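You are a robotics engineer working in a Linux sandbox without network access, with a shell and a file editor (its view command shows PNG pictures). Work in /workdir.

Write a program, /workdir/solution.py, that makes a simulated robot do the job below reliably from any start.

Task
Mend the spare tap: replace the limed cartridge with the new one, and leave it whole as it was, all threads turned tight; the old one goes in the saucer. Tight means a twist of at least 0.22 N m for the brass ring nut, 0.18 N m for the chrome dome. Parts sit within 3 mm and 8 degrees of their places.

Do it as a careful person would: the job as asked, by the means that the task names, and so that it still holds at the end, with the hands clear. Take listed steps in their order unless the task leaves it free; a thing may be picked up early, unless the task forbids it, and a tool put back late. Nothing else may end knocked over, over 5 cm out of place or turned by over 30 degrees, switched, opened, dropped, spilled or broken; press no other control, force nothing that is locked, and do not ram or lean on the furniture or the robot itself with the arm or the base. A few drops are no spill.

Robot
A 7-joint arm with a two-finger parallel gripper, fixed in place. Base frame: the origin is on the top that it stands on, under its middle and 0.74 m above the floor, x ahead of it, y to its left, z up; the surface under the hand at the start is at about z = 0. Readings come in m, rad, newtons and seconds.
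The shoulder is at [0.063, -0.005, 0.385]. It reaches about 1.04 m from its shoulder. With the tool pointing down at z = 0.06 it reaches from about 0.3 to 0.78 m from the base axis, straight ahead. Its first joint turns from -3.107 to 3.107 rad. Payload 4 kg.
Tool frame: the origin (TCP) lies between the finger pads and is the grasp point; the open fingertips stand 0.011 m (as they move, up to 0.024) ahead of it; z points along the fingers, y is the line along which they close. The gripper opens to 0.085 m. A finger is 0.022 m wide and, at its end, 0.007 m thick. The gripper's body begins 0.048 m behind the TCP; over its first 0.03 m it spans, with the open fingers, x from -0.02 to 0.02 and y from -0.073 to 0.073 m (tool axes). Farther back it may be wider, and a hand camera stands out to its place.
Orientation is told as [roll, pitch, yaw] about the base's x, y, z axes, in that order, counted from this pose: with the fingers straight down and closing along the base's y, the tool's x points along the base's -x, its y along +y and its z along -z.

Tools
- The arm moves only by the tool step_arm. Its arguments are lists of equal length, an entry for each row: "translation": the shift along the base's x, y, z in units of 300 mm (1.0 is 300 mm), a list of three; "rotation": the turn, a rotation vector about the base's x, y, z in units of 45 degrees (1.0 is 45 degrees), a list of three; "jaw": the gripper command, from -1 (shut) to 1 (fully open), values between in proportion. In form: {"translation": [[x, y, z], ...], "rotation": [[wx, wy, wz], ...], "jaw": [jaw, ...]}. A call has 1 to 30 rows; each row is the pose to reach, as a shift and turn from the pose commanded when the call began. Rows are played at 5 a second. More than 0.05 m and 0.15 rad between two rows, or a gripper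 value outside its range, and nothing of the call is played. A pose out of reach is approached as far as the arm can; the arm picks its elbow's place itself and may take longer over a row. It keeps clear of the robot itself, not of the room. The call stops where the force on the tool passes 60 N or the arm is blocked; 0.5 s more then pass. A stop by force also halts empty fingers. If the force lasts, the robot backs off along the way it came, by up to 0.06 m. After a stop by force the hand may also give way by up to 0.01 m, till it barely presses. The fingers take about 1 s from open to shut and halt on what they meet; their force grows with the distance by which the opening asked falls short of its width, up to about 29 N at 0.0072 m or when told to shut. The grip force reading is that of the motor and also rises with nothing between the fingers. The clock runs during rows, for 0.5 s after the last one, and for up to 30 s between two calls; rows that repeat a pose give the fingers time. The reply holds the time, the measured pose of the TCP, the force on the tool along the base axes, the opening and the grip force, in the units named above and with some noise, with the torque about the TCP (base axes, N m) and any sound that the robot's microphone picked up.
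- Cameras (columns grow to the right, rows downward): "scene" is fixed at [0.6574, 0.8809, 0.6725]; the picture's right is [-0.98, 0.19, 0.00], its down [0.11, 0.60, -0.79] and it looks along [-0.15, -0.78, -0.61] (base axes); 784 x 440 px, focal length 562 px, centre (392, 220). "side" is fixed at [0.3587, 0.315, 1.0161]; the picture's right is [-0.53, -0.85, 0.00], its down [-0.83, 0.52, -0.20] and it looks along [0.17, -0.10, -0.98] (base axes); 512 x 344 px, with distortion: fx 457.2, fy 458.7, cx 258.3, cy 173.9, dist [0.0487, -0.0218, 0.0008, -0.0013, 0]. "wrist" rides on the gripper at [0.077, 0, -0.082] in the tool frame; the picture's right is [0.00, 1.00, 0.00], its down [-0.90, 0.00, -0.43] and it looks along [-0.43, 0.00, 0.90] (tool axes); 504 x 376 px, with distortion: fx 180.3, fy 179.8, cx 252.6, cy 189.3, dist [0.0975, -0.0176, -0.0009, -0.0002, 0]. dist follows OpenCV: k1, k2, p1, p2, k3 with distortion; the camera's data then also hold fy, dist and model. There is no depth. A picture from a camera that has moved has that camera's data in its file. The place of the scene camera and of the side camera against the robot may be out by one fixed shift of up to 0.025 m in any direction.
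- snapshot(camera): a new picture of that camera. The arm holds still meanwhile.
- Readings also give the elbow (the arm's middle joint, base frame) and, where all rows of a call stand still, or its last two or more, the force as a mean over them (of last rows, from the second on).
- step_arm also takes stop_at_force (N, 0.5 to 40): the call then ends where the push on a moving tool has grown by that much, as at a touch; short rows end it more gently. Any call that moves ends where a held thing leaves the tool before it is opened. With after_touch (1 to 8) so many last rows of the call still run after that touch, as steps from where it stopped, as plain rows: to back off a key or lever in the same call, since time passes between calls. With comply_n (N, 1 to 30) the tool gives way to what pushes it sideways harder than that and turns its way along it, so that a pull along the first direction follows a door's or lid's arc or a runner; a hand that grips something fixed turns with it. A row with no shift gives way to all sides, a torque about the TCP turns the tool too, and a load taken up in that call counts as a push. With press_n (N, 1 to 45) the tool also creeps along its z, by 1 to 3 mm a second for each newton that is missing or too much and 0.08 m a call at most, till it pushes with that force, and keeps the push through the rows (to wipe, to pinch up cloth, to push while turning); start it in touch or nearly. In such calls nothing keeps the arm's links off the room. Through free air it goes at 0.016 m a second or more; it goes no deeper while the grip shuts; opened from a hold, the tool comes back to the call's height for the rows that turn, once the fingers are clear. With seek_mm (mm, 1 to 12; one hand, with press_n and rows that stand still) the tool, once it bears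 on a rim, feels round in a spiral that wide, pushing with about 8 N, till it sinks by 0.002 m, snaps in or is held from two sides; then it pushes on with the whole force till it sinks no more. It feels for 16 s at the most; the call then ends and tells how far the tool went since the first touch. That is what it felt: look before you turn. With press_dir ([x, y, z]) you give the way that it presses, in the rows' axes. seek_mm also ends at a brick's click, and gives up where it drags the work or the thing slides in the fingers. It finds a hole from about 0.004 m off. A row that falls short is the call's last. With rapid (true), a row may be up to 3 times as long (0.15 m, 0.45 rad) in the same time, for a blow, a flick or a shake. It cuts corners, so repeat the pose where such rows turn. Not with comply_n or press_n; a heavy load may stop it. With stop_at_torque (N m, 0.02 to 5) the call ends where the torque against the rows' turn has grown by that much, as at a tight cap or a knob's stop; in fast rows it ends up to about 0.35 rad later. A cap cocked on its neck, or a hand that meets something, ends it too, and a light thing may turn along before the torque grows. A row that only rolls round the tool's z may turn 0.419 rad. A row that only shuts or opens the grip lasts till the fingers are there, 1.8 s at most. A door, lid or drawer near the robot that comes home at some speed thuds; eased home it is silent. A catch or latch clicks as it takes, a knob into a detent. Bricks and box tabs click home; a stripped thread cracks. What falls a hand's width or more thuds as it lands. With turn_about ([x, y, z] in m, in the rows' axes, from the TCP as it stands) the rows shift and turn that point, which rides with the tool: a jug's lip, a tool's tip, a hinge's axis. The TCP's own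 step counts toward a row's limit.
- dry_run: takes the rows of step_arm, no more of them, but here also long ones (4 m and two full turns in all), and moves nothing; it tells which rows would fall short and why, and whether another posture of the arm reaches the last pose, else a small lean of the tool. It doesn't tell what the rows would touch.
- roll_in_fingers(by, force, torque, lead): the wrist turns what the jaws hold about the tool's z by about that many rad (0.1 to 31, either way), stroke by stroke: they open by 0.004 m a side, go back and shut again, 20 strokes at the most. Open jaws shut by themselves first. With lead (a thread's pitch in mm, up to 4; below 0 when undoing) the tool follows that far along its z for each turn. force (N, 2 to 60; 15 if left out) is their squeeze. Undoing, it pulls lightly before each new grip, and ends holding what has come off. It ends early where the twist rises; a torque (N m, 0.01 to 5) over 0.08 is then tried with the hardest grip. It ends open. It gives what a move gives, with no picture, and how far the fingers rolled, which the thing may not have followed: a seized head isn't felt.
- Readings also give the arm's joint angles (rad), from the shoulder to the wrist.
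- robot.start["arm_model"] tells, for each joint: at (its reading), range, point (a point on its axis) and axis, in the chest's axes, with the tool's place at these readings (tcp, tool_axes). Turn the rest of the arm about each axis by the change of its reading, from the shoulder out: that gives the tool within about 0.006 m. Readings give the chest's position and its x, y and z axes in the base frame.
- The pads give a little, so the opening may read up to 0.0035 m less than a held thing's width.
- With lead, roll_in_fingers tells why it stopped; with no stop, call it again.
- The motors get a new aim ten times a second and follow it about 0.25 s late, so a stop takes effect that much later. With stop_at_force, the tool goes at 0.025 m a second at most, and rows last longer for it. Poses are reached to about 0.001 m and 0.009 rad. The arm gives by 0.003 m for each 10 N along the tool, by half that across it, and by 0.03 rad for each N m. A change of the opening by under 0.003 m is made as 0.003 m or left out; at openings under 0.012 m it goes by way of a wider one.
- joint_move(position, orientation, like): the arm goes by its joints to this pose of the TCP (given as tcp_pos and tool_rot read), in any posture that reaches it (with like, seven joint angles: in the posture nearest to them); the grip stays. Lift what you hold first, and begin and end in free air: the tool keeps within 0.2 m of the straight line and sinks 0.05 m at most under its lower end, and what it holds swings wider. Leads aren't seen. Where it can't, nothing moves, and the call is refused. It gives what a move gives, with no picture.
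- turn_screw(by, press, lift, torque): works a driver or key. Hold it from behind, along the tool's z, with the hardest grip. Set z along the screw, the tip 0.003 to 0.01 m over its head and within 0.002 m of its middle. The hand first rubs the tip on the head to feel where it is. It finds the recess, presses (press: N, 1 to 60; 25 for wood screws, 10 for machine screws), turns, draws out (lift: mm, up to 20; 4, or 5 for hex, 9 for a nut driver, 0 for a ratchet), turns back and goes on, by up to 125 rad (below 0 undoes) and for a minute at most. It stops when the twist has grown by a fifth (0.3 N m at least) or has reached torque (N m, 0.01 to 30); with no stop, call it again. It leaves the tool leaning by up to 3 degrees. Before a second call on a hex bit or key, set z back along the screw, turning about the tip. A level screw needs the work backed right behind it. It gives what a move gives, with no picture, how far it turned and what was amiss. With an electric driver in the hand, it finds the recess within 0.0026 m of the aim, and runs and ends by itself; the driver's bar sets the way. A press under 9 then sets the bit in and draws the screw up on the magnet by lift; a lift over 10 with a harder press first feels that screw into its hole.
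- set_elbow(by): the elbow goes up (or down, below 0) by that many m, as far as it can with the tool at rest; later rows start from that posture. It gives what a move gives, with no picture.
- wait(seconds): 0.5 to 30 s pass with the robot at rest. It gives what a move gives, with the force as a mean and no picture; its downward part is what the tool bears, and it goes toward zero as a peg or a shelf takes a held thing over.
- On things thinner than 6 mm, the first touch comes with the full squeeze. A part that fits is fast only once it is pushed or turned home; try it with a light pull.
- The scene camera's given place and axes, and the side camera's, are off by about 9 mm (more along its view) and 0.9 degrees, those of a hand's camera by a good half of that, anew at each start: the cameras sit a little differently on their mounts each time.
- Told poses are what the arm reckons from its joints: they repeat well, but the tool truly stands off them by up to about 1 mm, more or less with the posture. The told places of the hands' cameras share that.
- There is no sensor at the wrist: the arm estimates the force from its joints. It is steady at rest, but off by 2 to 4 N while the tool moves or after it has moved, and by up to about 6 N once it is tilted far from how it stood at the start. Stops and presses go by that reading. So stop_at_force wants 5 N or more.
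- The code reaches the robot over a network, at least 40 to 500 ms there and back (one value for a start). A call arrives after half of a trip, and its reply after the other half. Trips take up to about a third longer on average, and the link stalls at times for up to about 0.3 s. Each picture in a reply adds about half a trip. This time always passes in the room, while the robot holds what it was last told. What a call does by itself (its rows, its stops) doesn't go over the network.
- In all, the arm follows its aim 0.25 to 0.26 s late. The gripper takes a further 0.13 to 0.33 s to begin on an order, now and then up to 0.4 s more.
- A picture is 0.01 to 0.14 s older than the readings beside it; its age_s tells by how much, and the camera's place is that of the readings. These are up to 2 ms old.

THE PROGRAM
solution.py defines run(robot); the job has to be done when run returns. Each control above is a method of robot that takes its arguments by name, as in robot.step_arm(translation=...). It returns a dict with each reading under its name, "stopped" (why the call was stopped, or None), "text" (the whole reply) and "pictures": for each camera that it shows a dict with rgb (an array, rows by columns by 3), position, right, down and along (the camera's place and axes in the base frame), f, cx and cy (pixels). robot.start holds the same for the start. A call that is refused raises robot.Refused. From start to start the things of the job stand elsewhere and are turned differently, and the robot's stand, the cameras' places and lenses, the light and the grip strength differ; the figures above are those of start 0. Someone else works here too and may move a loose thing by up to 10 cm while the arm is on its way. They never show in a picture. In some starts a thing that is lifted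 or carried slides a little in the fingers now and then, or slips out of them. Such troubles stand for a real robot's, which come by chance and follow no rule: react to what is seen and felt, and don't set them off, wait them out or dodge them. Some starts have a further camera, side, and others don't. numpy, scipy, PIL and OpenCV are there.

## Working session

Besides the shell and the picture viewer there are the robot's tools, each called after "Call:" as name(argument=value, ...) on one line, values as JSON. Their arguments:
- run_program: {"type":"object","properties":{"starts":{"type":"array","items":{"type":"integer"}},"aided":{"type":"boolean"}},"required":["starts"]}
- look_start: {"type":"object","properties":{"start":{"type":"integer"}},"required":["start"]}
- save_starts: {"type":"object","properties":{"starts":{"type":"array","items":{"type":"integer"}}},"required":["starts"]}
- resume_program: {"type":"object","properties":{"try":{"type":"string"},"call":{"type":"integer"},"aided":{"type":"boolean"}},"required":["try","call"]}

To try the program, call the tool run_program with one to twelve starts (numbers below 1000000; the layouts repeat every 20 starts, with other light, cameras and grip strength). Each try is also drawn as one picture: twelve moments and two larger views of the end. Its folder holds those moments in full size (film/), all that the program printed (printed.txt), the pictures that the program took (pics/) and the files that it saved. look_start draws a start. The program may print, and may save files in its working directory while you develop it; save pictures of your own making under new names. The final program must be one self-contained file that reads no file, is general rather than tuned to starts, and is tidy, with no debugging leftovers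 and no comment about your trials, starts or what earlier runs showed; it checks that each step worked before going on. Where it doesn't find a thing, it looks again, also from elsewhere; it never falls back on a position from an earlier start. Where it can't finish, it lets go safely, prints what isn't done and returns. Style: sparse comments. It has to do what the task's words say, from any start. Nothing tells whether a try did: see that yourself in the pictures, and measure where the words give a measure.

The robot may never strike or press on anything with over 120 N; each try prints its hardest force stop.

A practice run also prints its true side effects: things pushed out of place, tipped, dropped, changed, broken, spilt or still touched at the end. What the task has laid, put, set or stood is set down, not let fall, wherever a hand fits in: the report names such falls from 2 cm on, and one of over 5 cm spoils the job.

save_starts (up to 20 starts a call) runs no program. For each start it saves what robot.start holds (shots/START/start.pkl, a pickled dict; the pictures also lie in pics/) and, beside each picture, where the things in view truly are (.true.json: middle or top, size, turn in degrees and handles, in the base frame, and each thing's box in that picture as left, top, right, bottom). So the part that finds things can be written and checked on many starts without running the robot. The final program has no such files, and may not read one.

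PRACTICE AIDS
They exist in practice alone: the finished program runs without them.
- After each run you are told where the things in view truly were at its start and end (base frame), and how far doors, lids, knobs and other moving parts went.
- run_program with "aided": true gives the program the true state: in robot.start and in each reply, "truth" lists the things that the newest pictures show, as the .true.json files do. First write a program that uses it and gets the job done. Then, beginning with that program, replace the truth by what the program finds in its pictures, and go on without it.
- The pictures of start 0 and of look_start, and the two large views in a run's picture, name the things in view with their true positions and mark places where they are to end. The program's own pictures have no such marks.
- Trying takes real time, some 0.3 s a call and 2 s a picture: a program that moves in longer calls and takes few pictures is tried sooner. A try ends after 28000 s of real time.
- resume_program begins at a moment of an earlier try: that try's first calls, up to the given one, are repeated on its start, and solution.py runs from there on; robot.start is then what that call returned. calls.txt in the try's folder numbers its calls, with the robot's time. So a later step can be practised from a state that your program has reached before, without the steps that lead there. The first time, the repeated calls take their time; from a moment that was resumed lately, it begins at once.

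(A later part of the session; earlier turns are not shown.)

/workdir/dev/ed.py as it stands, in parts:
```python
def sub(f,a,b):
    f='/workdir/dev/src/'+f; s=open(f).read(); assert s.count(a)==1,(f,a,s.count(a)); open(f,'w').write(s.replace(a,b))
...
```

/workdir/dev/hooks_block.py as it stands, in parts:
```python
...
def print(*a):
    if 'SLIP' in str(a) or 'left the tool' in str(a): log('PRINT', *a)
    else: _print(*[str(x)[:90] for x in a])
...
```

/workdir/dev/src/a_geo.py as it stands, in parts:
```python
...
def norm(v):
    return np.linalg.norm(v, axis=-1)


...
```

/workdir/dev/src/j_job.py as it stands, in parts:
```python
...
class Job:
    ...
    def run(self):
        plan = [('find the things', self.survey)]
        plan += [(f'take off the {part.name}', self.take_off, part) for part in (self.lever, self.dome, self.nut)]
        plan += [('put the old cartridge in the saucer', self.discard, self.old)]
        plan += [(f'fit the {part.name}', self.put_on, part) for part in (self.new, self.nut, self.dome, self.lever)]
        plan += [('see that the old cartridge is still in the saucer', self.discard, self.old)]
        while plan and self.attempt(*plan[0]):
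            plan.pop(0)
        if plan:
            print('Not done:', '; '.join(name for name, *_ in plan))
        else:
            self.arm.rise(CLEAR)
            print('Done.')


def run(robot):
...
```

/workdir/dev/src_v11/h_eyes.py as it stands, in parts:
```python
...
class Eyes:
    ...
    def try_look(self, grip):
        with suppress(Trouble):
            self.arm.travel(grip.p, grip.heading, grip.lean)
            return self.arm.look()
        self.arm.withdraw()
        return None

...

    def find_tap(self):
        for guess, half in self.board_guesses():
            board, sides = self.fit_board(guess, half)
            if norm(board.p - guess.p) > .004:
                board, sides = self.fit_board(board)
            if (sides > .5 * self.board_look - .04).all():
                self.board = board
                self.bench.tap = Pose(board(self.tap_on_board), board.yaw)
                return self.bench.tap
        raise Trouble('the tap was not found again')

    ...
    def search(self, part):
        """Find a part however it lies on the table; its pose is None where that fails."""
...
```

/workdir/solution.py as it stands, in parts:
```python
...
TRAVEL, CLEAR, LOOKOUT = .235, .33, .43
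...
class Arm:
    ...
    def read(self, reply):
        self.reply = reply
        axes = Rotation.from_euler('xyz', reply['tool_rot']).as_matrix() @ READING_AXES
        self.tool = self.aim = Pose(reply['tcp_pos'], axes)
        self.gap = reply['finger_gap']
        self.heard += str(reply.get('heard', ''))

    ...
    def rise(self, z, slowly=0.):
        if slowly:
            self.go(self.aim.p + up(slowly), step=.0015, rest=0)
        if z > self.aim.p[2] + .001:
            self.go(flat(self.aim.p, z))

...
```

```bash
cd /workdir && python3 dev/pics.py 067 114 67 70 75; sed -n 60,106p dev/src/d_find.py; grep -n "BOARD_END\b.*=\|BOARD_TOP.*=" dev/src/*.py | head -3
```

```text
    blue = blueness(log)
    score = spot_score(blue, .012, .04, .004)
    score = np.minimum(score, 2 * mean_over(blue, np.hypot(*mask_grid(.012, .004)) <= .012))
    return peaks(np.where(in_reach(points), score, np.nan), points, .05, 1)[0]


def oddness(log, step):
    """How far the colours in each spot of a plan stand out from those round about."""
    seen = np.isfinite(log).all(-1)
    log = np.nan_to_num(log - np.median(log[seen], 0))
    log -= cv2.medianBlur(np.clip(128 + 64 * log, 0, 255).astype(np.uint8), 31) / 64 - 2
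    odd = np.minimum(abs(log).mean(-1) + abs(warmth(log)), .8)
    return mean_over(np.where(seen, odd, np.nan), np.hypot(*mask_grid(.02, step)) <= .02)


def find_board(view, middle, half, count):
    """Dark oblongs of the board's size on wood, as (score, middle)."""
    step = .005
    log, points = view.plan(flat(middle, BOARD_TOP), half, step)
    light, warm = log[..., 0] * .5 + log[..., 1] * .5, warmth(log)
    x, y = mask_grid(.14, step)
    scores = []
    for yaw in np.arange(24) * PI / 24:
        u, v = x * np.cos(yaw) + y * np.sin(yaw), y * np.cos(yaw) - x * np.sin(yaw)
        sides = []
        for beyond, span in ((u - BOARD_END, abs(v) < BOARD_SIDE), (-u - BOARD_END, abs(v) < BOARD_SIDE),
                             (v - BOARD_SIDE, abs(u) < BOARD_END), (-v - BOARD_SIDE, abs(u) < BOARD_END)):
            outside, inside = span & (abs(beyond - .011) < .009), span & (abs(beyond + .011) < .009)
            sides.append(np.minimum(mean_over(light, outside) - mean_over(light, inside), .5)
                         + np.minimum(mean_over(warm, outside) - mean_over(warm, inside), .4))
        scores.append(np.min(sides, 0) / 2 + np.mean(sides, 0) / 2)
    scores = np.where(in_reach(points), np.nan_to_num(scores, nan=-9.).max(0), np.nan)
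    return [(score, flat(centre)) for score, centre in peaks(scores, points, .08, count)]


def board_sides(view, board):
    """For each side of the board, how much lighter and warmer it is just outside than just inside."""
    sides = []
    for k, (out, half) in enumerate([(BOARD_END, BOARD_SIDE), (BOARD_SIDE, BOARD_END)] * 2):
        normal, along = way(board.yaw + k * PI / 2), way(board.yaw + (k + 1) * PI / 2)
        points = board.p + up(BOARD_TOP) + out * normal + np.outer(np.linspace(-half, half, 30), along)
        outside, inside = view.sample(view.log, view.pixel([points + .004 * normal, points - .004 * normal]), np.nan)
        step = np.nan_to_num(outside - inside)
        sides.append(np.mean(step[:, :2].mean(1).clip(-.3, .3) + warmth(step).clip(-.2, .2)))
    return np.array(sides)


dev/src/d_find.py:1:BOARD_END, BOARD_SIDE, BOARD_TOP, BOARD_AHEAD = .095, .065, .0475, .02
```

View /tmp/a.png

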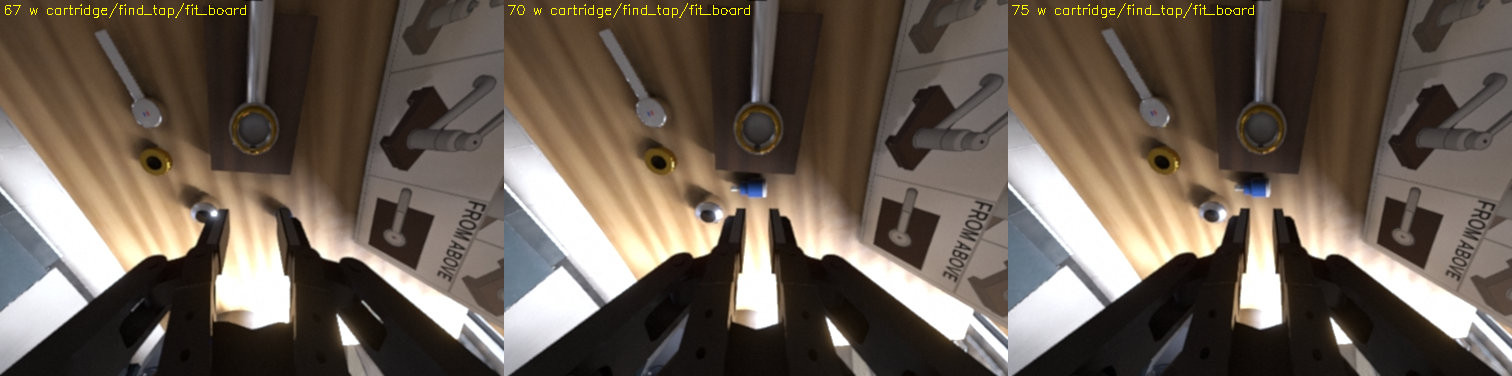

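```bash
cd /workdir && python3 - <<'EOF'
import re,glob,numpy as np
first=[];rej=[]
for f in sorted(glob.glob('runs/0[3-7]*/log.txt')):
    look=None; good=None
    for l in open(f):
        m=re.search(r'< fit_board \(P\((\S+) (\S+) \S+ y(\S+) t0\) \[(.*?)\]',l)
        if not m: continue
        s=np.array(m.group(4).split(),float); p=np.array(m.groups()[:2],float)
        if look is None: look=s; first.append(s); good=p; continue
        ok=s>.5*look-.04
        if ok.all(): good=p
        else: rej.append((f[5:-8],int(ok.sum()),round(float(np.linalg.norm(p-good)),3),tuple(s.round(1)),tuple(look.round(2))))
first=np.array(first); print(len(first),np.percentile(first,[0,2,10,50],axis=0).round(2))
seen=set()
for r in rej:
    k=(r[0],r[1],round(r[2],2))
    if k not in seen: seen.add(k); print(r[0],r[1],r[2],[float(x) for x in r[3]],[float(x) for x in r[4]])
EOF
```

```text
144 [[ 0.    0.12 -0.03  0.1 ]
 [ 0.01  0.21  0.1   0.13]
 [ 0.1   0.34  0.19  0.22]
 [ 0.16  0.4   0.35  0.35]]
032_start74 3 0.0 [0.0, 0.4, 0.3, 0.3] [0.15, 0.42, 0.34, 0.32]
033_start74 3 0.0 [0.0, 0.4, 0.3, 0.3] [0.14, 0.41, 0.33, 0.31]
067_start114 3 0.0 [0.2, 0.4, 0.1, 0.4] [0.24, 0.39, 0.36, 0.45]
067_start114 0 0.136 [-0.0, 0.1, 0.0, 0.1] [0.24, 0.39, 0.36, 0.45]
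067_start114 0 0.132 [0.0, 0.1, 0.1, 0.0] [0.24, 0.39, 0.36, 0.45]
067_start114 0 0.072 [0.0, -0.0, 0.1, 0.1] [0.24, 0.39, 0.36, 0.45]
067_start114 0 0.08 [0.0, -0.0, 0.1, 0.1] [0.24, 0.39, 0.36, 0.45]
067_start114 0 0.201 [0.0, 0.1, 0.0, -0.1] [0.24, 0.39, 0.36, 0.45]
067_start114 0 0.242 [0.0, 0.1, 0.1, -0.0] [0.24, 0.39, 0.36, 0.45]
067_start114 1 0.118 [0.1, 0.0, 0.0, 0.2] [0.24, 0.39, 0.36, 0.45]
067_start114 0 0.112 [0.0, 0.1, 0.1, 0.2] [0.24, 0.39, 0.36, 0.45]
067_start114 0 0.125 [-0.0, 0.1, 0.1, 0.0] [0.24, 0.39, 0.36, 0.45]
067_start114 0 0.19 [-0.2, 0.1, -0.0, 0.0] [0.24, 0.39, 0.36, 0.45]
067_start114 2 0.113 [0.1, 0.0, 0.1, 0.2] [0.24, 0.39, 0.36, 0.45]
067_start114 1 0.126 [0.0, 0.1, 0.1, 0.0] [0.24, 0.39, 0.36, 0.45]
067_start114 2 0.118 [0.1, 0.1, 0.0, 0.2] [0.24, 0.39, 0.36, 0.45]
```

```bash
cd /workdir && python3 - <<'EOF'
exec(open('dev/ed.py').read())
sub('h_eyes.py', '''    def find_tap(self):
        for guess''', '''    def find_tap(self):
        """All sides of the board have to show, though a fallen part may hide one while the board is in its place."""
        for guess''')
sub('h_eyes.py', '''            if (sides > .5 * self.board_look - .04).all():
''', '''            if (sides > .5 * self.board_look - .04).sum() >= (3 if norm(board.p - self.board.p) < .008 else 4):
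''')
sub('j_job.py', '''        else:
            self.arm.rise(CLEAR)
            print('Done.')
''', '''        else:
            with suppress(Trouble):
                self.arm.rise(CLEAR)
            print('Done.')
''')
EOF
dev/build.sh clean && python3 dev/unused.py; awk 'length>120' solution.py | head; cp -r dev/src dev/src_v12; cp solution.py dev/final_v12.py; md5sum solution.py; diff dev/final_v11.py solution.py
for s in 105 145 102 107 111 118; do echo $s $(grep -c set_elbow runs/067_start$s/calls.txt) minez $(grep -o " ez [0-9.]*" runs/067_start$s/log.txt | sort -k2 -n | head -1); done
```

```text
1669 solution.py
unused ['_', '__call__', '__init__']
c169fa2cb7a755bf138fb724a201215a  solution.py
19c19
< TRAVEL, CLEAR, LOOKOUT = .235, .33, .43
---
> TRAVEL, CLEAR, LOOKOUT, LOW_ELBOW = .235, .33, .43, .58
613,616d612
<     @property
<     def elbow_aside(self):
<         return (self.reply['elbow'] - SHOULDER) @ way(azimuth(self.tool(up(-WRIST_TO_TCP))) + PI / 2)
< 
620a617,623
>     def mind_elbow(self):
>         """Keep the elbow from swinging out wide, or down towards the things on the table."""
>         elbow = self.reply['elbow']
>         aside = (elbow - SHOULDER) @ way(azimuth(self.tool(up(-WRIST_TO_TCP))) + PI / 2)
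>         if abs(aside) > (.06 if elbow[2] < LOW_ELBOW else .18):
>             self.move_elbow(float(max(LOW_ELBOW - elbow[2], .06)))
> 
681,682c684,685
<             if count > 5 and not stops and abs(self.elbow_aside) > .18:
<                 self.move_elbow(.06)
---
>             if count > 5 and not stops:
>                 self.mind_elbow()
732a736,737
>         if self.reply['elbow'][2] < LOW_ELBOW:
>             self.mind_elbow()
993a999
>         """All sides of the board have to show, though a fallen part may hide one while the board is in its place."""
998c1004
<             if (sides > .5 * self.board_look - .04).all():
---
>             if (sides > .5 * self.board_look - .04).sum() >= (3 if norm(board.p - self.board.p) < .008 else 4):
1219,1220c1225,1226
<         self.part = self.hold = self.width = self.lean = self.square = None
<         self.tried = []
---
>         self.part = self.hold = self.width = self.square = None
>         self.lean, self.tried = 0., []
1259a1266,1269
>     def carrying(self):
>         """Whether a loose part hangs in the fingers, however it has shifted in them."""
>         return self.part and not self.part.in_tap and not self.arm.opening and self.arm.gap > .002
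> 
1435,1438c1445,1456
<         """Put down what is still held, and get the hand clear."""
<         if self.holding() and not self.part.in_tap:
<             self.arm.withdraw()
<             self.park()
---
>         """Put down what is still held, at another place or with the hand upright, and get the hand clear."""
>         arm = self.arm
>         for turn in (0., 0., -self.lean, -self.lean):
>             if self.carrying():
>                 self.eyes.bench.shunned.append(flat(self.pose.p))
>                 self.square, self.width = self.square and self.holding(), arm.gap
>                 with suppress(Trouble, arm.robot.Refused):
>                     arm.withdraw()
>                     self.park(turn)
>         with suppress(Trouble):
>             if self.carrying():
>                 arm.lower(TCP_TO_TIPS)
1441,1442c1459,1460
<             self.arm.set_fingers(self.arm.opening or self.arm.gap + .016)
<         self.arm.withdraw()
---
>             arm.set_fingers(arm.opening or arm.gap + .016)
>         arm.withdraw()
1628,1631c1646,1647
<             for _ in range(3):
<                 with suppress(Trouble, self.arm.robot.Refused):
<                     self.hand.let_go()
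<                     break
---
>             with suppress(self.arm.robot.Refused):
>                 self.hand.let_go()
1647c1663,1664
<             self.arm.rise(CLEAR)
---
>             with suppress(Trouble):
>                 self.arm.rise(CLEAR)
105 12 minez ez 0.54
145 27 minez ez 0.43
102 4 minez ez 0.44
107 5 minez ez 0.45
111 3 minez ez 0.48
118 1 minez ez 0.51
```

Call:
run_program(starts=[3000,3001,3002,3003,3004,3005,3006,3007,3008,3009], aided=false)

```text
start 3000: the program ran to its end; ended at 957 s after 417 calls; force stops 0; side effects: none; picture: runs/073_start3000/film.png
truly, at the start (base frame, m): spare tap body middle [0.511, 0.238, 0.067], turned -106.0 degrees; new cartridge middle [0.401, 0.024, 0.033], turned -150.0 degrees; chrome dome middle [0.498, 0.193, 0.137], turned -106.0 degrees; chrome lever middle [0.508, 0.228, 0.173], turned -106.0 degrees; scrap top [0.772, 0.331, 0.005], turned -108.0 degrees; spare tap leaflet middle [0.585, -0.141, 0.133], turned -146.0 degrees
truly, at the end (base frame, m): spare tap body middle [0.511, 0.238, 0.067], turned -106.0 degrees; new cartridge middle [0.498, 0.192, 0.139], turned -106.0 degrees; chrome dome middle [0.498, 0.193, 0.137], turned -117.0 degrees; chrome lever middle [0.508, 0.228, 0.173], turned -106.0 degrees; limed cartridge middle [0.774, 0.332, 0.038], turned -65.0 degrees; scrap top [0.772, 0.331, 0.005], turned -108.0 degrees; saucer middle [0.772, 0.331, 0.011], turned -108.0 degrees
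Done.

start 3001: the program ran to its end; ended at 1055 s after 482 calls; force stops 0; side effects: none; picture: runs/073_start3001/film.png
truly, at the start (base frame, m): spare tap body middle [0.468, -0.118, 0.067], turned 149.0 degrees; new cartridge middle [0.21, -0.195, 0.033], turned 170.0 degrees; chrome dome middle [0.428, -0.094, 0.137], turned 149.0 degrees; chrome lever middle [0.459, -0.113, 0.173], turned 149.0 degrees; scrap top [0.738, -0.199, 0.005], turned 170.0 degrees; spare tap leaflet middle [0.262, -0.4, 0.133], turned -175.0 degrees
truly, at the end (base frame, m): spare tap body middle [0.468, -0.118, 0.067], turned 149.0 degrees; new cartridge middle [0.427, -0.093, 0.139], turned 149.0 degrees; chrome dome middle [0.428, -0.094, 0.137], turned 49.0 degrees; chrome lever middle [0.459, -0.113, 0.173], turned 149.0 degrees; limed cartridge middle [0.738, -0.198, 0.038], turned 163.0 degrees; scrap top [0.738, -0.199, 0.005], turned 170.0 degrees; saucer middle [0.738, -0.199, 0.011], turned 170.0 degrees
Done.

start 3002: the program ran to its end; ended at 870 s after 417 calls; force stops 0; side effects: none; picture: runs/073_start3002/film.png
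truly, at the start (base frame, m): spare tap body middle [0.61, 0.098, 0.067], turned -137.0 degrees; new cartridge middle [0.432, 0.038, 0.033], turned -129.0 degrees; chrome dome middle [0.576, 0.066, 0.137], turned -137.0 degrees; chrome lever middle [0.602, 0.091, 0.173], turned -137.0 degrees; scrap top [0.809, 0.334, 0.005], turned -114.0 degrees; spare tap leaflet middle [0.634, -0.165, 0.133], turned -134.0 degrees
truly, at the end (base frame, m): spare tap body middle [0.61, 0.098, 0.067], turned -137.0 degrees; new cartridge middle [0.574, 0.066, 0.139], turned -137.0 degrees; chrome dome middle [0.576, 0.066, 0.137], turned -108.0 degrees; chrome lever middle [0.602, 0.091, 0.173], turned -137.0 degrees; limed cartridge middle [0.807, 0.333, 0.038], turned -156.0 degrees; scrap top [0.809, 0.334, 0.005], turned -114.0 degrees; saucer middle [0.809, 0.334, 0.011], turned -114.0 degrees
Done.

start 3003: the program ran to its end; ended at 1115 s after 471 calls; force stops 0; side effects: none; picture: runs/073_start3003/film.png
truly, at the start (base frame, m): spare tap body middle [0.554, 0.108, 0.067], turned -104.0 degrees; new cartridge middle [0.358, -0.034, 0.033], turned -140.0 degrees; chrome dome middle [0.543, 0.063, 0.137], turned -104.0 degrees; chrome lever middle [0.551, 0.098, 0.173], turned -104.0 degrees; scrap top [0.737, 0.27, 0.005], turned -133.0 degrees; spare tap leaflet middle [0.561, -0.225, 0.133], turned -136.0 degrees
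truly, at the end (base frame, m): spare tap body middle [0.554, 0.108, 0.067], turned -104.0 degrees; new cartridge middle [0.543, 0.061, 0.139], turned -105.0 degrees; chrome dome middle [0.543, 0.063, 0.137], turned -98.0 degrees; chrome lever middle [0.551, 0.098, 0.173], turned -103.0 degrees; limed cartridge middle [0.738, 0.269, 0.038], turned -68.0 degrees; scrap top [0.737, 0.27, 0.005], turned -133.0 degrees; saucer middle [0.737, 0.27, 0.011], turned -133.0 degrees
Done.

start 3004: the program ran to its end; ended at 1114 s after 456 calls; force stops 0; side effects: none; picture: runs/073_start3004/film.png
truly, at the start (base frame, m): spare tap body middle [0.526, 0.313, 0.067], turned -101.0 degrees; new cartridge middle [0.356, 0.178, 0.033], turned -155.0 degrees; chrome dome middle [0.517, 0.267, 0.137], turned -101.0 degrees; chrome lever middle [0.524, 0.303, 0.173], turned -101.0 degrees; scrap top [0.719, 0.452, 0.005], turned -137.0 degrees
truly, at the end (base frame, m): spare tap body middle [0.526, 0.313, 0.067], turned -101.0 degrees; new cartridge middle [0.517, 0.266, 0.139], turned -100.0 degrees; chrome dome middle [0.517, 0.267, 0.137], turned -71.0 degrees; chrome lever middle [0.524, 0.303, 0.173], turned -100.0 degrees; limed cartridge middle [0.723, 0.453, 0.038], turned -56.0 degrees; scrap top [0.719, 0.452, 0.005], turned -137.0 degrees; saucer middle [0.719, 0.452, 0.011], turned -137.0 degrees; spare tap leaflet middle [0.635, 0.051, 0.133], turned -132.0 degrees
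Done.

start 3005: the program ran to its end; ended at 1085 s after 457 calls; force stops 0; side effects: none; picture: runs/073_start3005/film.png
truly, at the start (base frame, m): spare tap body middle [0.05, 0.497, 0.067], turned -113.0 degrees; new cartridge middle [0.131, 0.251, 0.033], turned -73.0 degrees; chrome dome middle [0.032, 0.454, 0.137], turned -113.0 degrees; chrome lever middle [0.046, 0.488, 0.173], turned -113.0 degrees; scrap top [0.139, 0.793, 0.005], turned -55.0 degrees; spare tap leaflet middle [0.334, 0.27, 0.133], turned -93.0 degrees
truly, at the end (base frame, m): spare tap body middle [0.05, 0.497, 0.067], turned -113.0 degrees; new cartridge middle [0.031, 0.453, 0.139], turned -114.0 degrees; chrome dome middle [0.032, 0.454, 0.137], turned 62.0 degrees; chrome lever middle [0.046, 0.488, 0.173], turned -113.0 degrees; limed cartridge middle [0.138, 0.794, 0.038], turned -95.0 degrees; scrap top [0.139, 0.793, 0.005], turned -55.0 degrees; saucer middle [0.139, 0.793, 0.011], turned -55.0 degrees
take off the dome: the move was stopped (left the tool)
Done.

start 3006: the program ran to its end; ended at 872 s after 419 calls; force stops 0; side effects: none; picture: runs/073_start3006/film.png
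truly, at the start (base frame, m): spare tap body middle [0.539, 0.192, 0.067], turned -124.0 degrees; new cartridge middle [0.365, 0.114, 0.033], turned -148.0 degrees; chrome dome middle [0.513, 0.153, 0.137], turned -124.0 degrees; chrome lever middle [0.533, 0.183, 0.173], turned -124.0 degrees; scrap top [0.693, 0.41, 0.005], turned -141.0 degrees
truly, at the end (base frame, m): spare tap body middle [0.539, 0.192, 0.067], turned -124.0 degrees; new cartridge middle [0.513, 0.151, 0.139], turned -124.0 degrees; chrome dome middle [0.513, 0.153, 0.137], turned -96.0 degrees; chrome lever middle [0.533, 0.183, 0.173], turned -124.0 degrees; limed cartridge middle [0.693, 0.408, 0.038], turned -147.0 degrees; scrap top [0.693, 0.41, 0.005], turned -141.0 degrees; saucer middle [0.693, 0.41, 0.011], turned -141.0 degrees
Done.

start 3007: the program ran to its end; ended at 1303 s after 537 calls; force stops 0; side effects: none; picture: runs/073_start3007/film.png
truly, at the start (base frame, m): spare tap body middle [0.494, 0.279, 0.067], turned -122.0 degrees; new cartridge middle [0.389, 0.064, 0.033], turned -137.0 degrees; chrome dome middle [0.47, 0.239, 0.137], turned -122.0 degrees; chrome lever middle [0.489, 0.27, 0.173], turned -122.0 degrees; scrap top [0.774, 0.367, 0.005], turned -159.0 degrees
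truly, at the end (base frame, m): spare tap body middle [0.494, 0.279, 0.067], turned -122.0 degrees; new cartridge middle [0.47, 0.238, 0.139], turned -121.0 degrees; chrome dome middle [0.47, 0.239, 0.137], turned -90.0 degrees; chrome lever middle [0.489, 0.27, 0.173], turned -121.0 degrees; limed cartridge middle [0.772, 0.367, 0.038], turned -152.0 degrees; scrap top [0.774, 0.367, 0.005], turned -159.0 degrees; saucer middle [0.774, 0.367, 0.011], turned -159.0 degrees; spare tap leaflet middle [0.569, -0.067, 0.133], turned -129.0 degrees
take off the nut: the move was stopped (left the tool)
take off the nut: the move was stopped (left the tool)
Done.

start 3008: the program ran to its end; ended at 1851 s after 643 calls; force stops 0; side effects: none; picture: runs/073_start3008/film.png
truly, at the start (base frame, m): spare tap body middle [0.536, 0.298, 0.067], turned -171.0 degrees; new cartridge middle [0.432, 0.084, 0.033], turned -134.0 degrees; chrome dome middle [0.49, 0.291, 0.137], turned -171.0 degrees; chrome lever middle [0.526, 0.296, 0.173], turned -171.0 degrees; scrap top [0.818, 0.402, 0.005], turned -160.0 degrees; spare tap leaflet middle [0.713, 0.024, 0.133], turned -126.0 degrees
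truly, at the end (base frame, m): spare tap body middle [0.537, 0.298, 0.067], turned -171.0 degrees; new cartridge middle [0.49, 0.291, 0.139], turned -172.0 degrees; chrome dome middle [0.49, 0.291, 0.137], turned 176.0 degrees; chrome lever middle [0.526, 0.296, 0.173], turned -171.0 degrees; limed cartridge middle [0.817, 0.402, 0.038], turned -153.0 degrees; scrap top [0.818, 0.402, 0.005], turned -160.0 degrees; saucer middle [0.818, 0.402, 0.011], turned -160.0 degrees; spare tap leaflet middle [0.713, 0.024, 0.133], turned -126.0 degrees
fit the dome: the move was stopped (left the tool)
Done.

start 3009: the program ran to its end; ended at 876 s after 414 calls; force stops 0; side effects: none; picture: runs/073_start3009/film.png
truly, at the start (base frame, m): spare tap body middle [0.524, 0.342, 0.067], turned -157.0 degrees; new cartridge middle [0.393, 0.127, 0.033], turned -119.0 degrees; chrome dome middle [0.481, 0.324, 0.137], turned -157.0 degrees; chrome lever middle [0.515, 0.338, 0.173], turned -157.0 degrees; scrap top [0.748, 0.484, 0.005], turned -130.0 degrees
truly, at the end (base frame, m): spare tap body middle [0.524, 0.342, 0.067], turned -157.0 degrees; new cartridge middle [0.479, 0.324, 0.139], turned -156.0 degrees; chrome dome middle [0.481, 0.324, 0.137], turned -79.0 degrees; chrome lever middle [0.514, 0.338, 0.173], turned -157.0 degrees; limed cartridge middle [0.748, 0.485, 0.038], turned -145.0 degrees; scrap top [0.748, 0.484, 0.005], turned -130.0 degrees; saucer middle [0.748, 0.484, 0.011], turned -130.0 degrees
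Done.
```

```bash
cd /workdir && cat > dev/ends.py <<'EOF'
import sys,glob,cv2,numpy as np
ims=[]
for d in sorted(glob.glob(f'/workdir/runs/{sys.argv[1]}_start*')):
    im=cv2.imread(d+'/film.png'); h=im.shape[0]
    im=cv2.resize(im[600:1000,:640],(512,320)); cv2.putText(im,d[-4:],(4,30),0,.8,(0,255,255),2); ims.append(im)
while len(ims)%3: ims.append(ims[0]*0)
cv2.imwrite('/tmp/a.png',np.vstack([np.hstack(ims[i:i+3]) for i in range(0,len(ims),3)]))
EOF
python3 dev/ends.py 073; md5sum solution.py
```

```text
c169fa2cb7a755bf138fb724a201215a  solution.py
```

View /tmp/a.png

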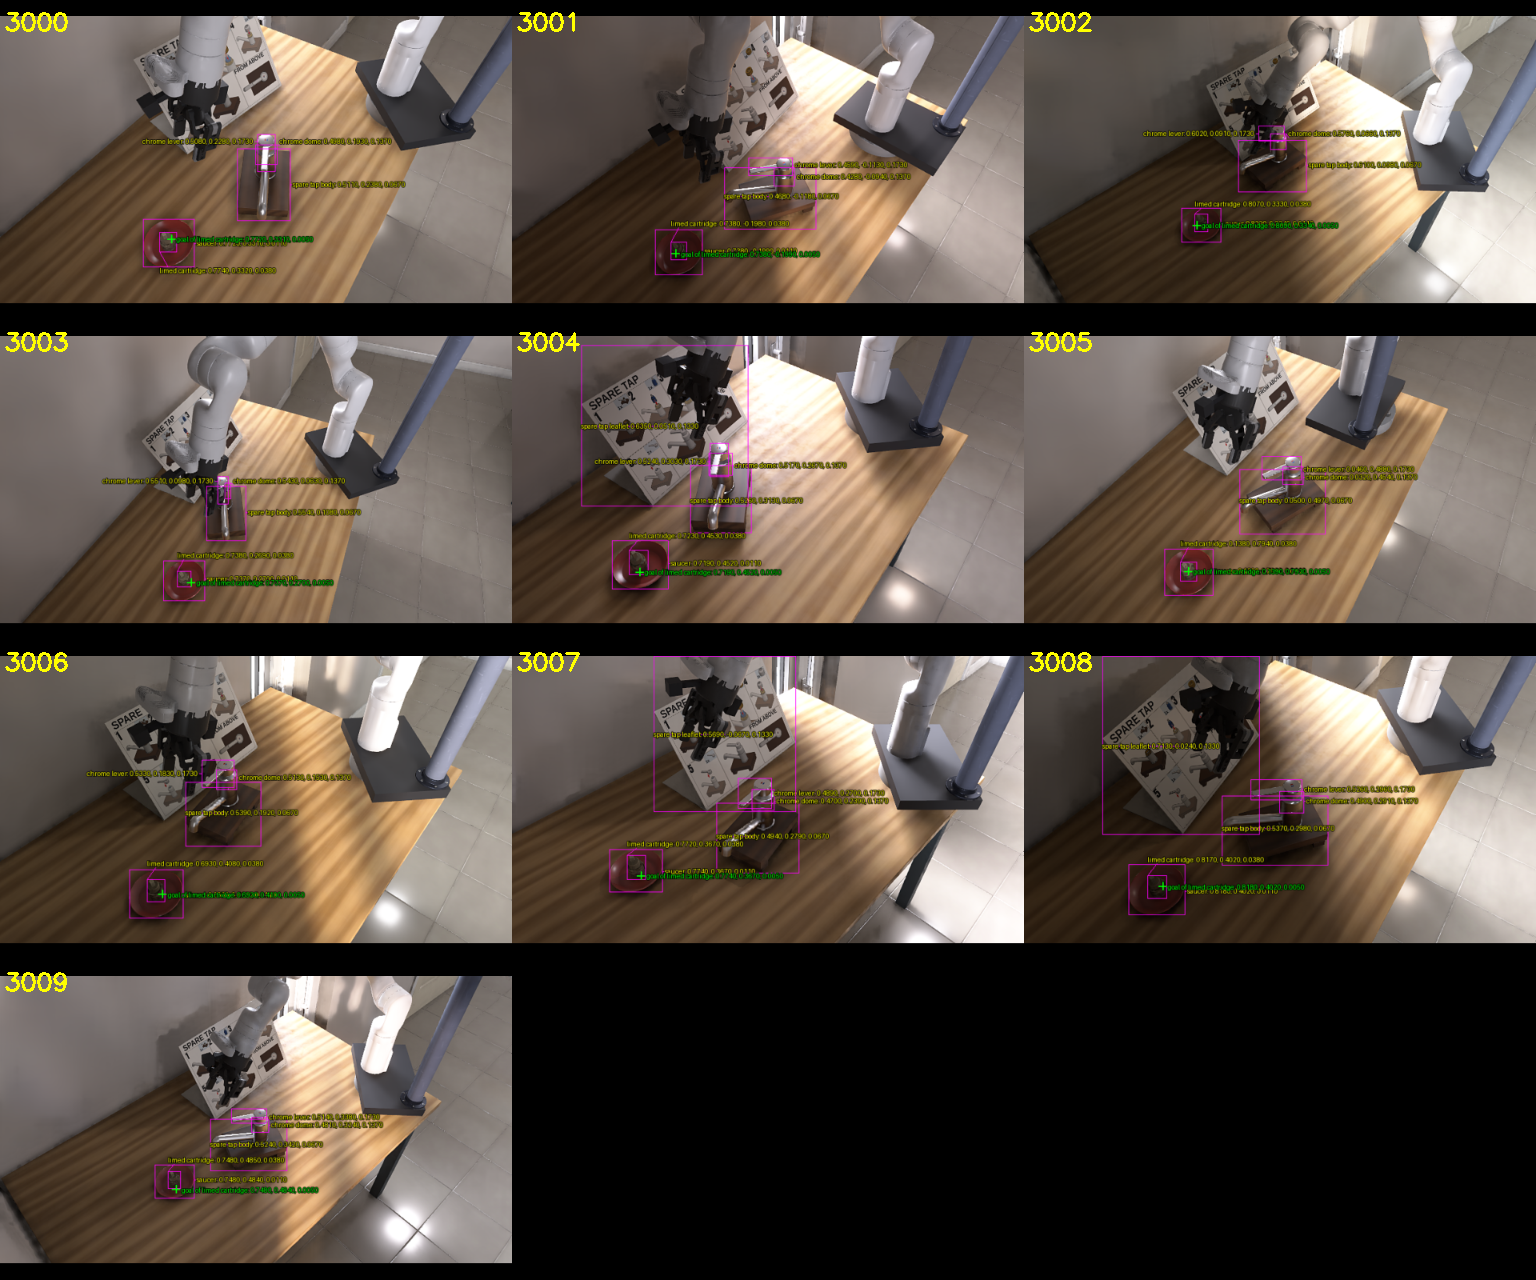

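Call:
run_program(starts=[3010,3011,3012,3013,3014,3015,3016,3017,3018,3019], aided=false)

```text
start 3010: the program ran to its end; ended at 1238 s after 497 calls; force stops 0; side effects: none; picture: runs/074_start3010/film.png
truly, at the start (base frame, m): spare tap body middle [0.588, 0.194, 0.067], turned -139.0 degrees; new cartridge middle [0.432, 0.098, 0.033], turned -145.0 degrees; chrome dome middle [0.553, 0.164, 0.137], turned -139.0 degrees; chrome lever middle [0.58, 0.187, 0.173], turned -139.0 degrees; scrap top [0.815, 0.447, 0.005], turned -146.0 degrees
truly, at the end (base frame, m): spare tap body middle [0.587, 0.194, 0.067], turned -138.0 degrees; new cartridge middle [0.551, 0.162, 0.139], turned -139.0 degrees; chrome dome middle [0.552, 0.163, 0.137], turned -28.0 degrees; chrome lever middle [0.579, 0.187, 0.173], turned -139.0 degrees; limed cartridge middle [0.814, 0.447, 0.038], turned -149.0 degrees; scrap top [0.815, 0.447, 0.005], turned -146.0 degrees; saucer middle [0.815, 0.447, 0.011], turned -146.0 degrees; spare tap leaflet middle [0.724, -0.001, 0.133], turned -139.0 degrees
Done.

start 3011: the program ran to its end; ended at 960 s after 422 calls; force stops 0; side effects: none; picture: runs/074_start3011/film.png
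truly, at the start (base frame, m): spare tap body middle [0.519, 0.233, 0.067], turned -123.0 degrees; new cartridge middle [0.357, 0.097, 0.033], turned -123.0 degrees; chrome dome middle [0.493, 0.194, 0.137], turned -123.0 degrees; chrome lever middle [0.513, 0.225, 0.173], turned -123.0 degrees; scrap top [0.721, 0.369, 0.005], turned -153.0 degrees; spare tap leaflet middle [0.597, -0.045, 0.133], turned -129.0 degrees
truly, at the end (base frame, m): spare tap body middle [0.519, 0.233, 0.067], turned -123.0 degrees; new cartridge middle [0.492, 0.193, 0.139], turned -124.0 degrees; chrome dome middle [0.493, 0.194, 0.137], turned -89.0 degrees; chrome lever middle [0.512, 0.225, 0.173], turned -122.0 degrees; limed cartridge middle [0.719, 0.369, 0.038], turned -151.0 degrees; scrap top [0.721, 0.369, 0.005], turned -153.0 degrees; saucer middle [0.721, 0.369, 0.011], turned -153.0 degrees; spare tap leaflet middle [0.597, -0.045, 0.133], turned -129.0 degrees
Done.

start 3012: the program ran to its end; ended at 1725 s after 663 calls; force stops 0; side effects: none; picture: runs/074_start3012/film.png
truly, at the start (base frame, m): spare tap body middle [0.622, 0.269, 0.067], turned 158.0 degrees; new cartridge middle [0.455, 0.068, 0.033], turned -134.0 degrees; chrome dome middle [0.579, 0.287, 0.137], turned 158.0 degrees; chrome lever middle [0.612, 0.273, 0.173], turned 158.0 degrees; scrap top [0.776, 0.401, 0.005], turned -140.0 degrees; spare tap leaflet middle [0.752, -0.035, 0.133], turned -133.0 degrees
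truly, at the end (base frame, m): spare tap body middle [0.622, 0.269, 0.067], turned 158.0 degrees; new cartridge middle [0.577, 0.288, 0.139], turned 158.0 degrees; chrome dome middle [0.578, 0.287, 0.137], turned 175.0 degrees; chrome lever middle [0.612, 0.273, 0.173], turned 157.0 degrees; limed cartridge middle [0.773, 0.403, 0.038], turned 120.0 degrees; scrap top [0.776, 0.401, 0.005], turned -140.0 degrees; saucer middle [0.776, 0.401, 0.011], turned -140.0 degrees; spare tap leaflet middle [0.752, -0.035, 0.133], turned -133.0 degrees
take off the lever: the move was stopped (left the tool)
take off the nut: the move was stopped (left the tool)
Done.

start 3013: the program ran to its end; ended at 872 s after 408 calls; force stops 0; side effects: none; picture: runs/074_start3013/film.png
truly, at the start (base frame, m): spare tap body middle [0.583, 0.227, 0.067], turned -126.0 degrees; new cartridge middle [0.41, 0.093, 0.033], turned -128.0 degrees; chrome dome middle [0.556, 0.189, 0.137], turned -126.0 degrees; chrome lever middle [0.577, 0.219, 0.173], turned -126.0 degrees; scrap top [0.776, 0.391, 0.005], turned -128.0 degrees
truly, at the end (base frame, m): spare tap body middle [0.583, 0.227, 0.067], turned -126.0 degrees; new cartridge middle [0.555, 0.189, 0.139], turned -127.0 degrees; chrome dome middle [0.556, 0.189, 0.137], turned -90.0 degrees; chrome lever middle [0.577, 0.219, 0.173], turned -126.0 degrees; limed cartridge middle [0.774, 0.389, 0.038], turned -151.0 degrees; scrap top [0.776, 0.391, 0.005], turned -129.0 degrees; spare tap leaflet middle [0.736, 0.061, 0.133], turned -132.0 degrees; saucer middle [0.776, 0.391, 0.011], turned -129.0 degrees
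Done.

start 3014: the program ran to its end; ended at 961 s after 409 calls; force stops 0; side effects: none; picture: runs/074_start3014/film.png
truly, at the start (base frame, m): spare tap body middle [0.566, 0.317, 0.067], turned -151.0 degrees; new cartridge middle [0.406, 0.143, 0.033], turned -154.0 degrees; chrome dome middle [0.525, 0.294, 0.137], turned -151.0 degrees; chrome lever middle [0.557, 0.311, 0.173], turned -151.0 degrees; scrap top [0.737, 0.523, 0.005], turned -160.0 degrees; spare tap leaflet middle [0.658, 0.031, 0.133], turned -141.0 degrees
truly, at the end (base frame, m): spare tap body middle [0.566, 0.317, 0.067], turned -151.0 degrees; new cartridge middle [0.524, 0.293, 0.139], turned -151.0 degrees; chrome dome middle [0.525, 0.294, 0.137], turned -83.0 degrees; chrome lever middle [0.557, 0.312, 0.173], turned -150.0 degrees; limed cartridge middle [0.738, 0.522, 0.038], turned -143.0 degrees; scrap top [0.737, 0.523, 0.005], turned -160.0 degrees; saucer middle [0.737, 0.523, 0.011], turned -160.0 degrees
Done.

start 3015: the program ran to its end; ended at 968 s after 425 calls; force stops 0; side effects: none; picture: runs/074_start3015/film.png
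truly, at the start (base frame, m): spare tap body middle [0.467, 0.127, 0.067], turned -124.0 degrees; new cartridge middle [0.354, -0.041, 0.033], turned -131.0 degrees; chrome dome middle [0.44, 0.088, 0.137], turned -124.0 degrees; chrome lever middle [0.461, 0.119, 0.173], turned -124.0 degrees; scrap top [0.64, 0.268, 0.005], turned -146.0 degrees; spare tap leaflet middle [0.521, -0.198, 0.133], turned -137.0 degrees
truly, at the end (base frame, m): spare tap body middle [0.466, 0.127, 0.067], turned -124.0 degrees; new cartridge middle [0.44, 0.088, 0.139], turned -124.0 degrees; chrome dome middle [0.44, 0.089, 0.137], turned -89.0 degrees; chrome lever middle [0.461, 0.119, 0.173], turned -124.0 degrees; limed cartridge middle [0.638, 0.267, 0.038], turned -155.0 degrees; scrap top [0.64, 0.268, 0.005], turned -146.0 degrees; saucer middle [0.64, 0.268, 0.011], turned -146.0 degrees
Done.

start 3016: the program ran to its end; ended at 983 s after 415 calls; force stops 0; side effects: none; picture: runs/074_start3016/film.png
truly, at the start (base frame, m): spare tap body middle [0.552, 0.129, 0.067], turned -91.0 degrees; new cartridge middle [0.409, -0.007, 0.033], turned -119.0 degrees; chrome dome middle [0.552, 0.082, 0.137], turned -91.0 degrees; chrome lever middle [0.552, 0.119, 0.173], turned -91.0 degrees; scrap top [0.743, 0.342, 0.005], turned -134.0 degrees; spare tap leaflet middle [0.672, -0.111, 0.133], turned -134.0 degrees
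truly, at the end (base frame, m): spare tap body middle [0.552, 0.129, 0.067], turned -91.0 degrees; new cartridge middle [0.552, 0.081, 0.139], turned -92.0 degrees; chrome dome middle [0.551, 0.082, 0.137], turned 48.0 degrees; chrome lever middle [0.552, 0.119, 0.173], turned -91.0 degrees; limed cartridge middle [0.743, 0.341, 0.038], turned -63.0 degrees; scrap top [0.743, 0.342, 0.005], turned -134.0 degrees; saucer middle [0.743, 0.342, 0.011], turned -134.0 degrees
Done.

start 3017: the program ran to its end; ended at 972 s after 415 calls; force stops 0; side effects: none; picture: runs/074_start3017/film.png
truly, at the start (base frame, m): spare tap body middle [0.494, 0.314, 0.067], turned -113.0 degrees; new cartridge middle [0.376, 0.177, 0.033], turned -142.0 degrees; chrome dome middle [0.476, 0.271, 0.137], turned -113.0 degrees; chrome lever middle [0.49, 0.305, 0.173], turned -113.0 degrees; scrap top [0.686, 0.472, 0.005], turned -131.0 degrees; spare tap leaflet middle [0.687, 0.093, 0.133], turned -136.0 degrees
truly, at the end (base frame, m): spare tap body middle [0.494, 0.314, 0.067], turned -113.0 degrees; new cartridge middle [0.475, 0.27, 0.139], turned -113.0 degrees; chrome dome middle [0.476, 0.271, 0.137], turned -13.0 degrees; chrome lever middle [0.49, 0.305, 0.173], turned -112.0 degrees; limed cartridge middle [0.685, 0.471, 0.038], turned -143.0 degrees; scrap top [0.686, 0.472, 0.005], turned -131.0 degrees; saucer middle [0.686, 0.472, 0.011], turned -131.0 degrees; spare tap leaflet middle [0.687, 0.093, 0.133], turned -136.0 degrees
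Done.

start 3018: the program ran to its end; ended at 1052 s after 466 calls; force stops 0; side effects: none; picture: runs/074_start3018/film.png
truly, at the start (base frame, m): spare tap body middle [0.479, 0.162, 0.067], turned -143.0 degrees; new cartridge middle [0.376, -0.02, 0.033], turned -127.0 degrees; chrome dome middle [0.441, 0.134, 0.137], turned -143.0 degrees; chrome lever middle [0.47, 0.155, 0.173], turned -143.0 degrees; scrap top [0.722, 0.337, 0.005], turned -161.0 degrees; spare tap leaflet middle [0.587, -0.139, 0.133], turned -140.0 degrees
truly, at the end (base frame, m): spare tap body middle [0.477, 0.161, 0.067], turned -144.0 degrees; new cartridge middle [0.438, 0.132, 0.139], turned -143.0 degrees; chrome dome middle [0.439, 0.133, 0.137], turned -93.0 degrees; chrome lever middle [0.468, 0.155, 0.173], turned -144.0 degrees; limed cartridge middle [0.719, 0.336, 0.038], turned -153.0 degrees; scrap top [0.722, 0.337, 0.005], turned -161.0 degrees; saucer middle [0.722, 0.337, 0.011], turned -161.0 degrees
Done.

start 3019: the program ran to its end; ended at 1315 s after 546 calls; force stops 0; side effects: none; picture: runs/074_start3019/film.png
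truly, at the start (base frame, m): spare tap body middle [0.388, 0.257, 0.067], turned 21.0 degrees; new cartridge middle [0.645, 0.297, 0.033], turned 7.0 degrees; chrome dome middle [0.431, 0.274, 0.137], turned 21.0 degrees; chrome lever middle [0.397, 0.261, 0.173], turned 21.0 degrees; scrap top [0.105, 0.341, 0.005], turned 27.0 degrees
truly, at the end (base frame, m): spare tap body middle [0.388, 0.257, 0.067], turned 21.0 degrees; new cartridge middle [0.432, 0.275, 0.139], turned 22.0 degrees; chrome dome middle [0.431, 0.274, 0.137], turned 111.0 degrees; chrome lever middle [0.397, 0.261, 0.173], turned 21.0 degrees; limed cartridge middle [0.106, 0.342, 0.038], turned 83.0 degrees; scrap top [0.105, 0.341, 0.005], turned 27.0 degrees; saucer middle [0.105, 0.341, 0.011], turned 27.0 degrees
fit the nut: the move was stopped (left the tool)
fit the lever: the move was stopped (left the tool)
Done.
```

```bash
cd /workdir && python3 dev/ends.py 074; md5sum solution.py
```

```text
c169fa2cb7a755bf138fb724a201215a  solution.py
```

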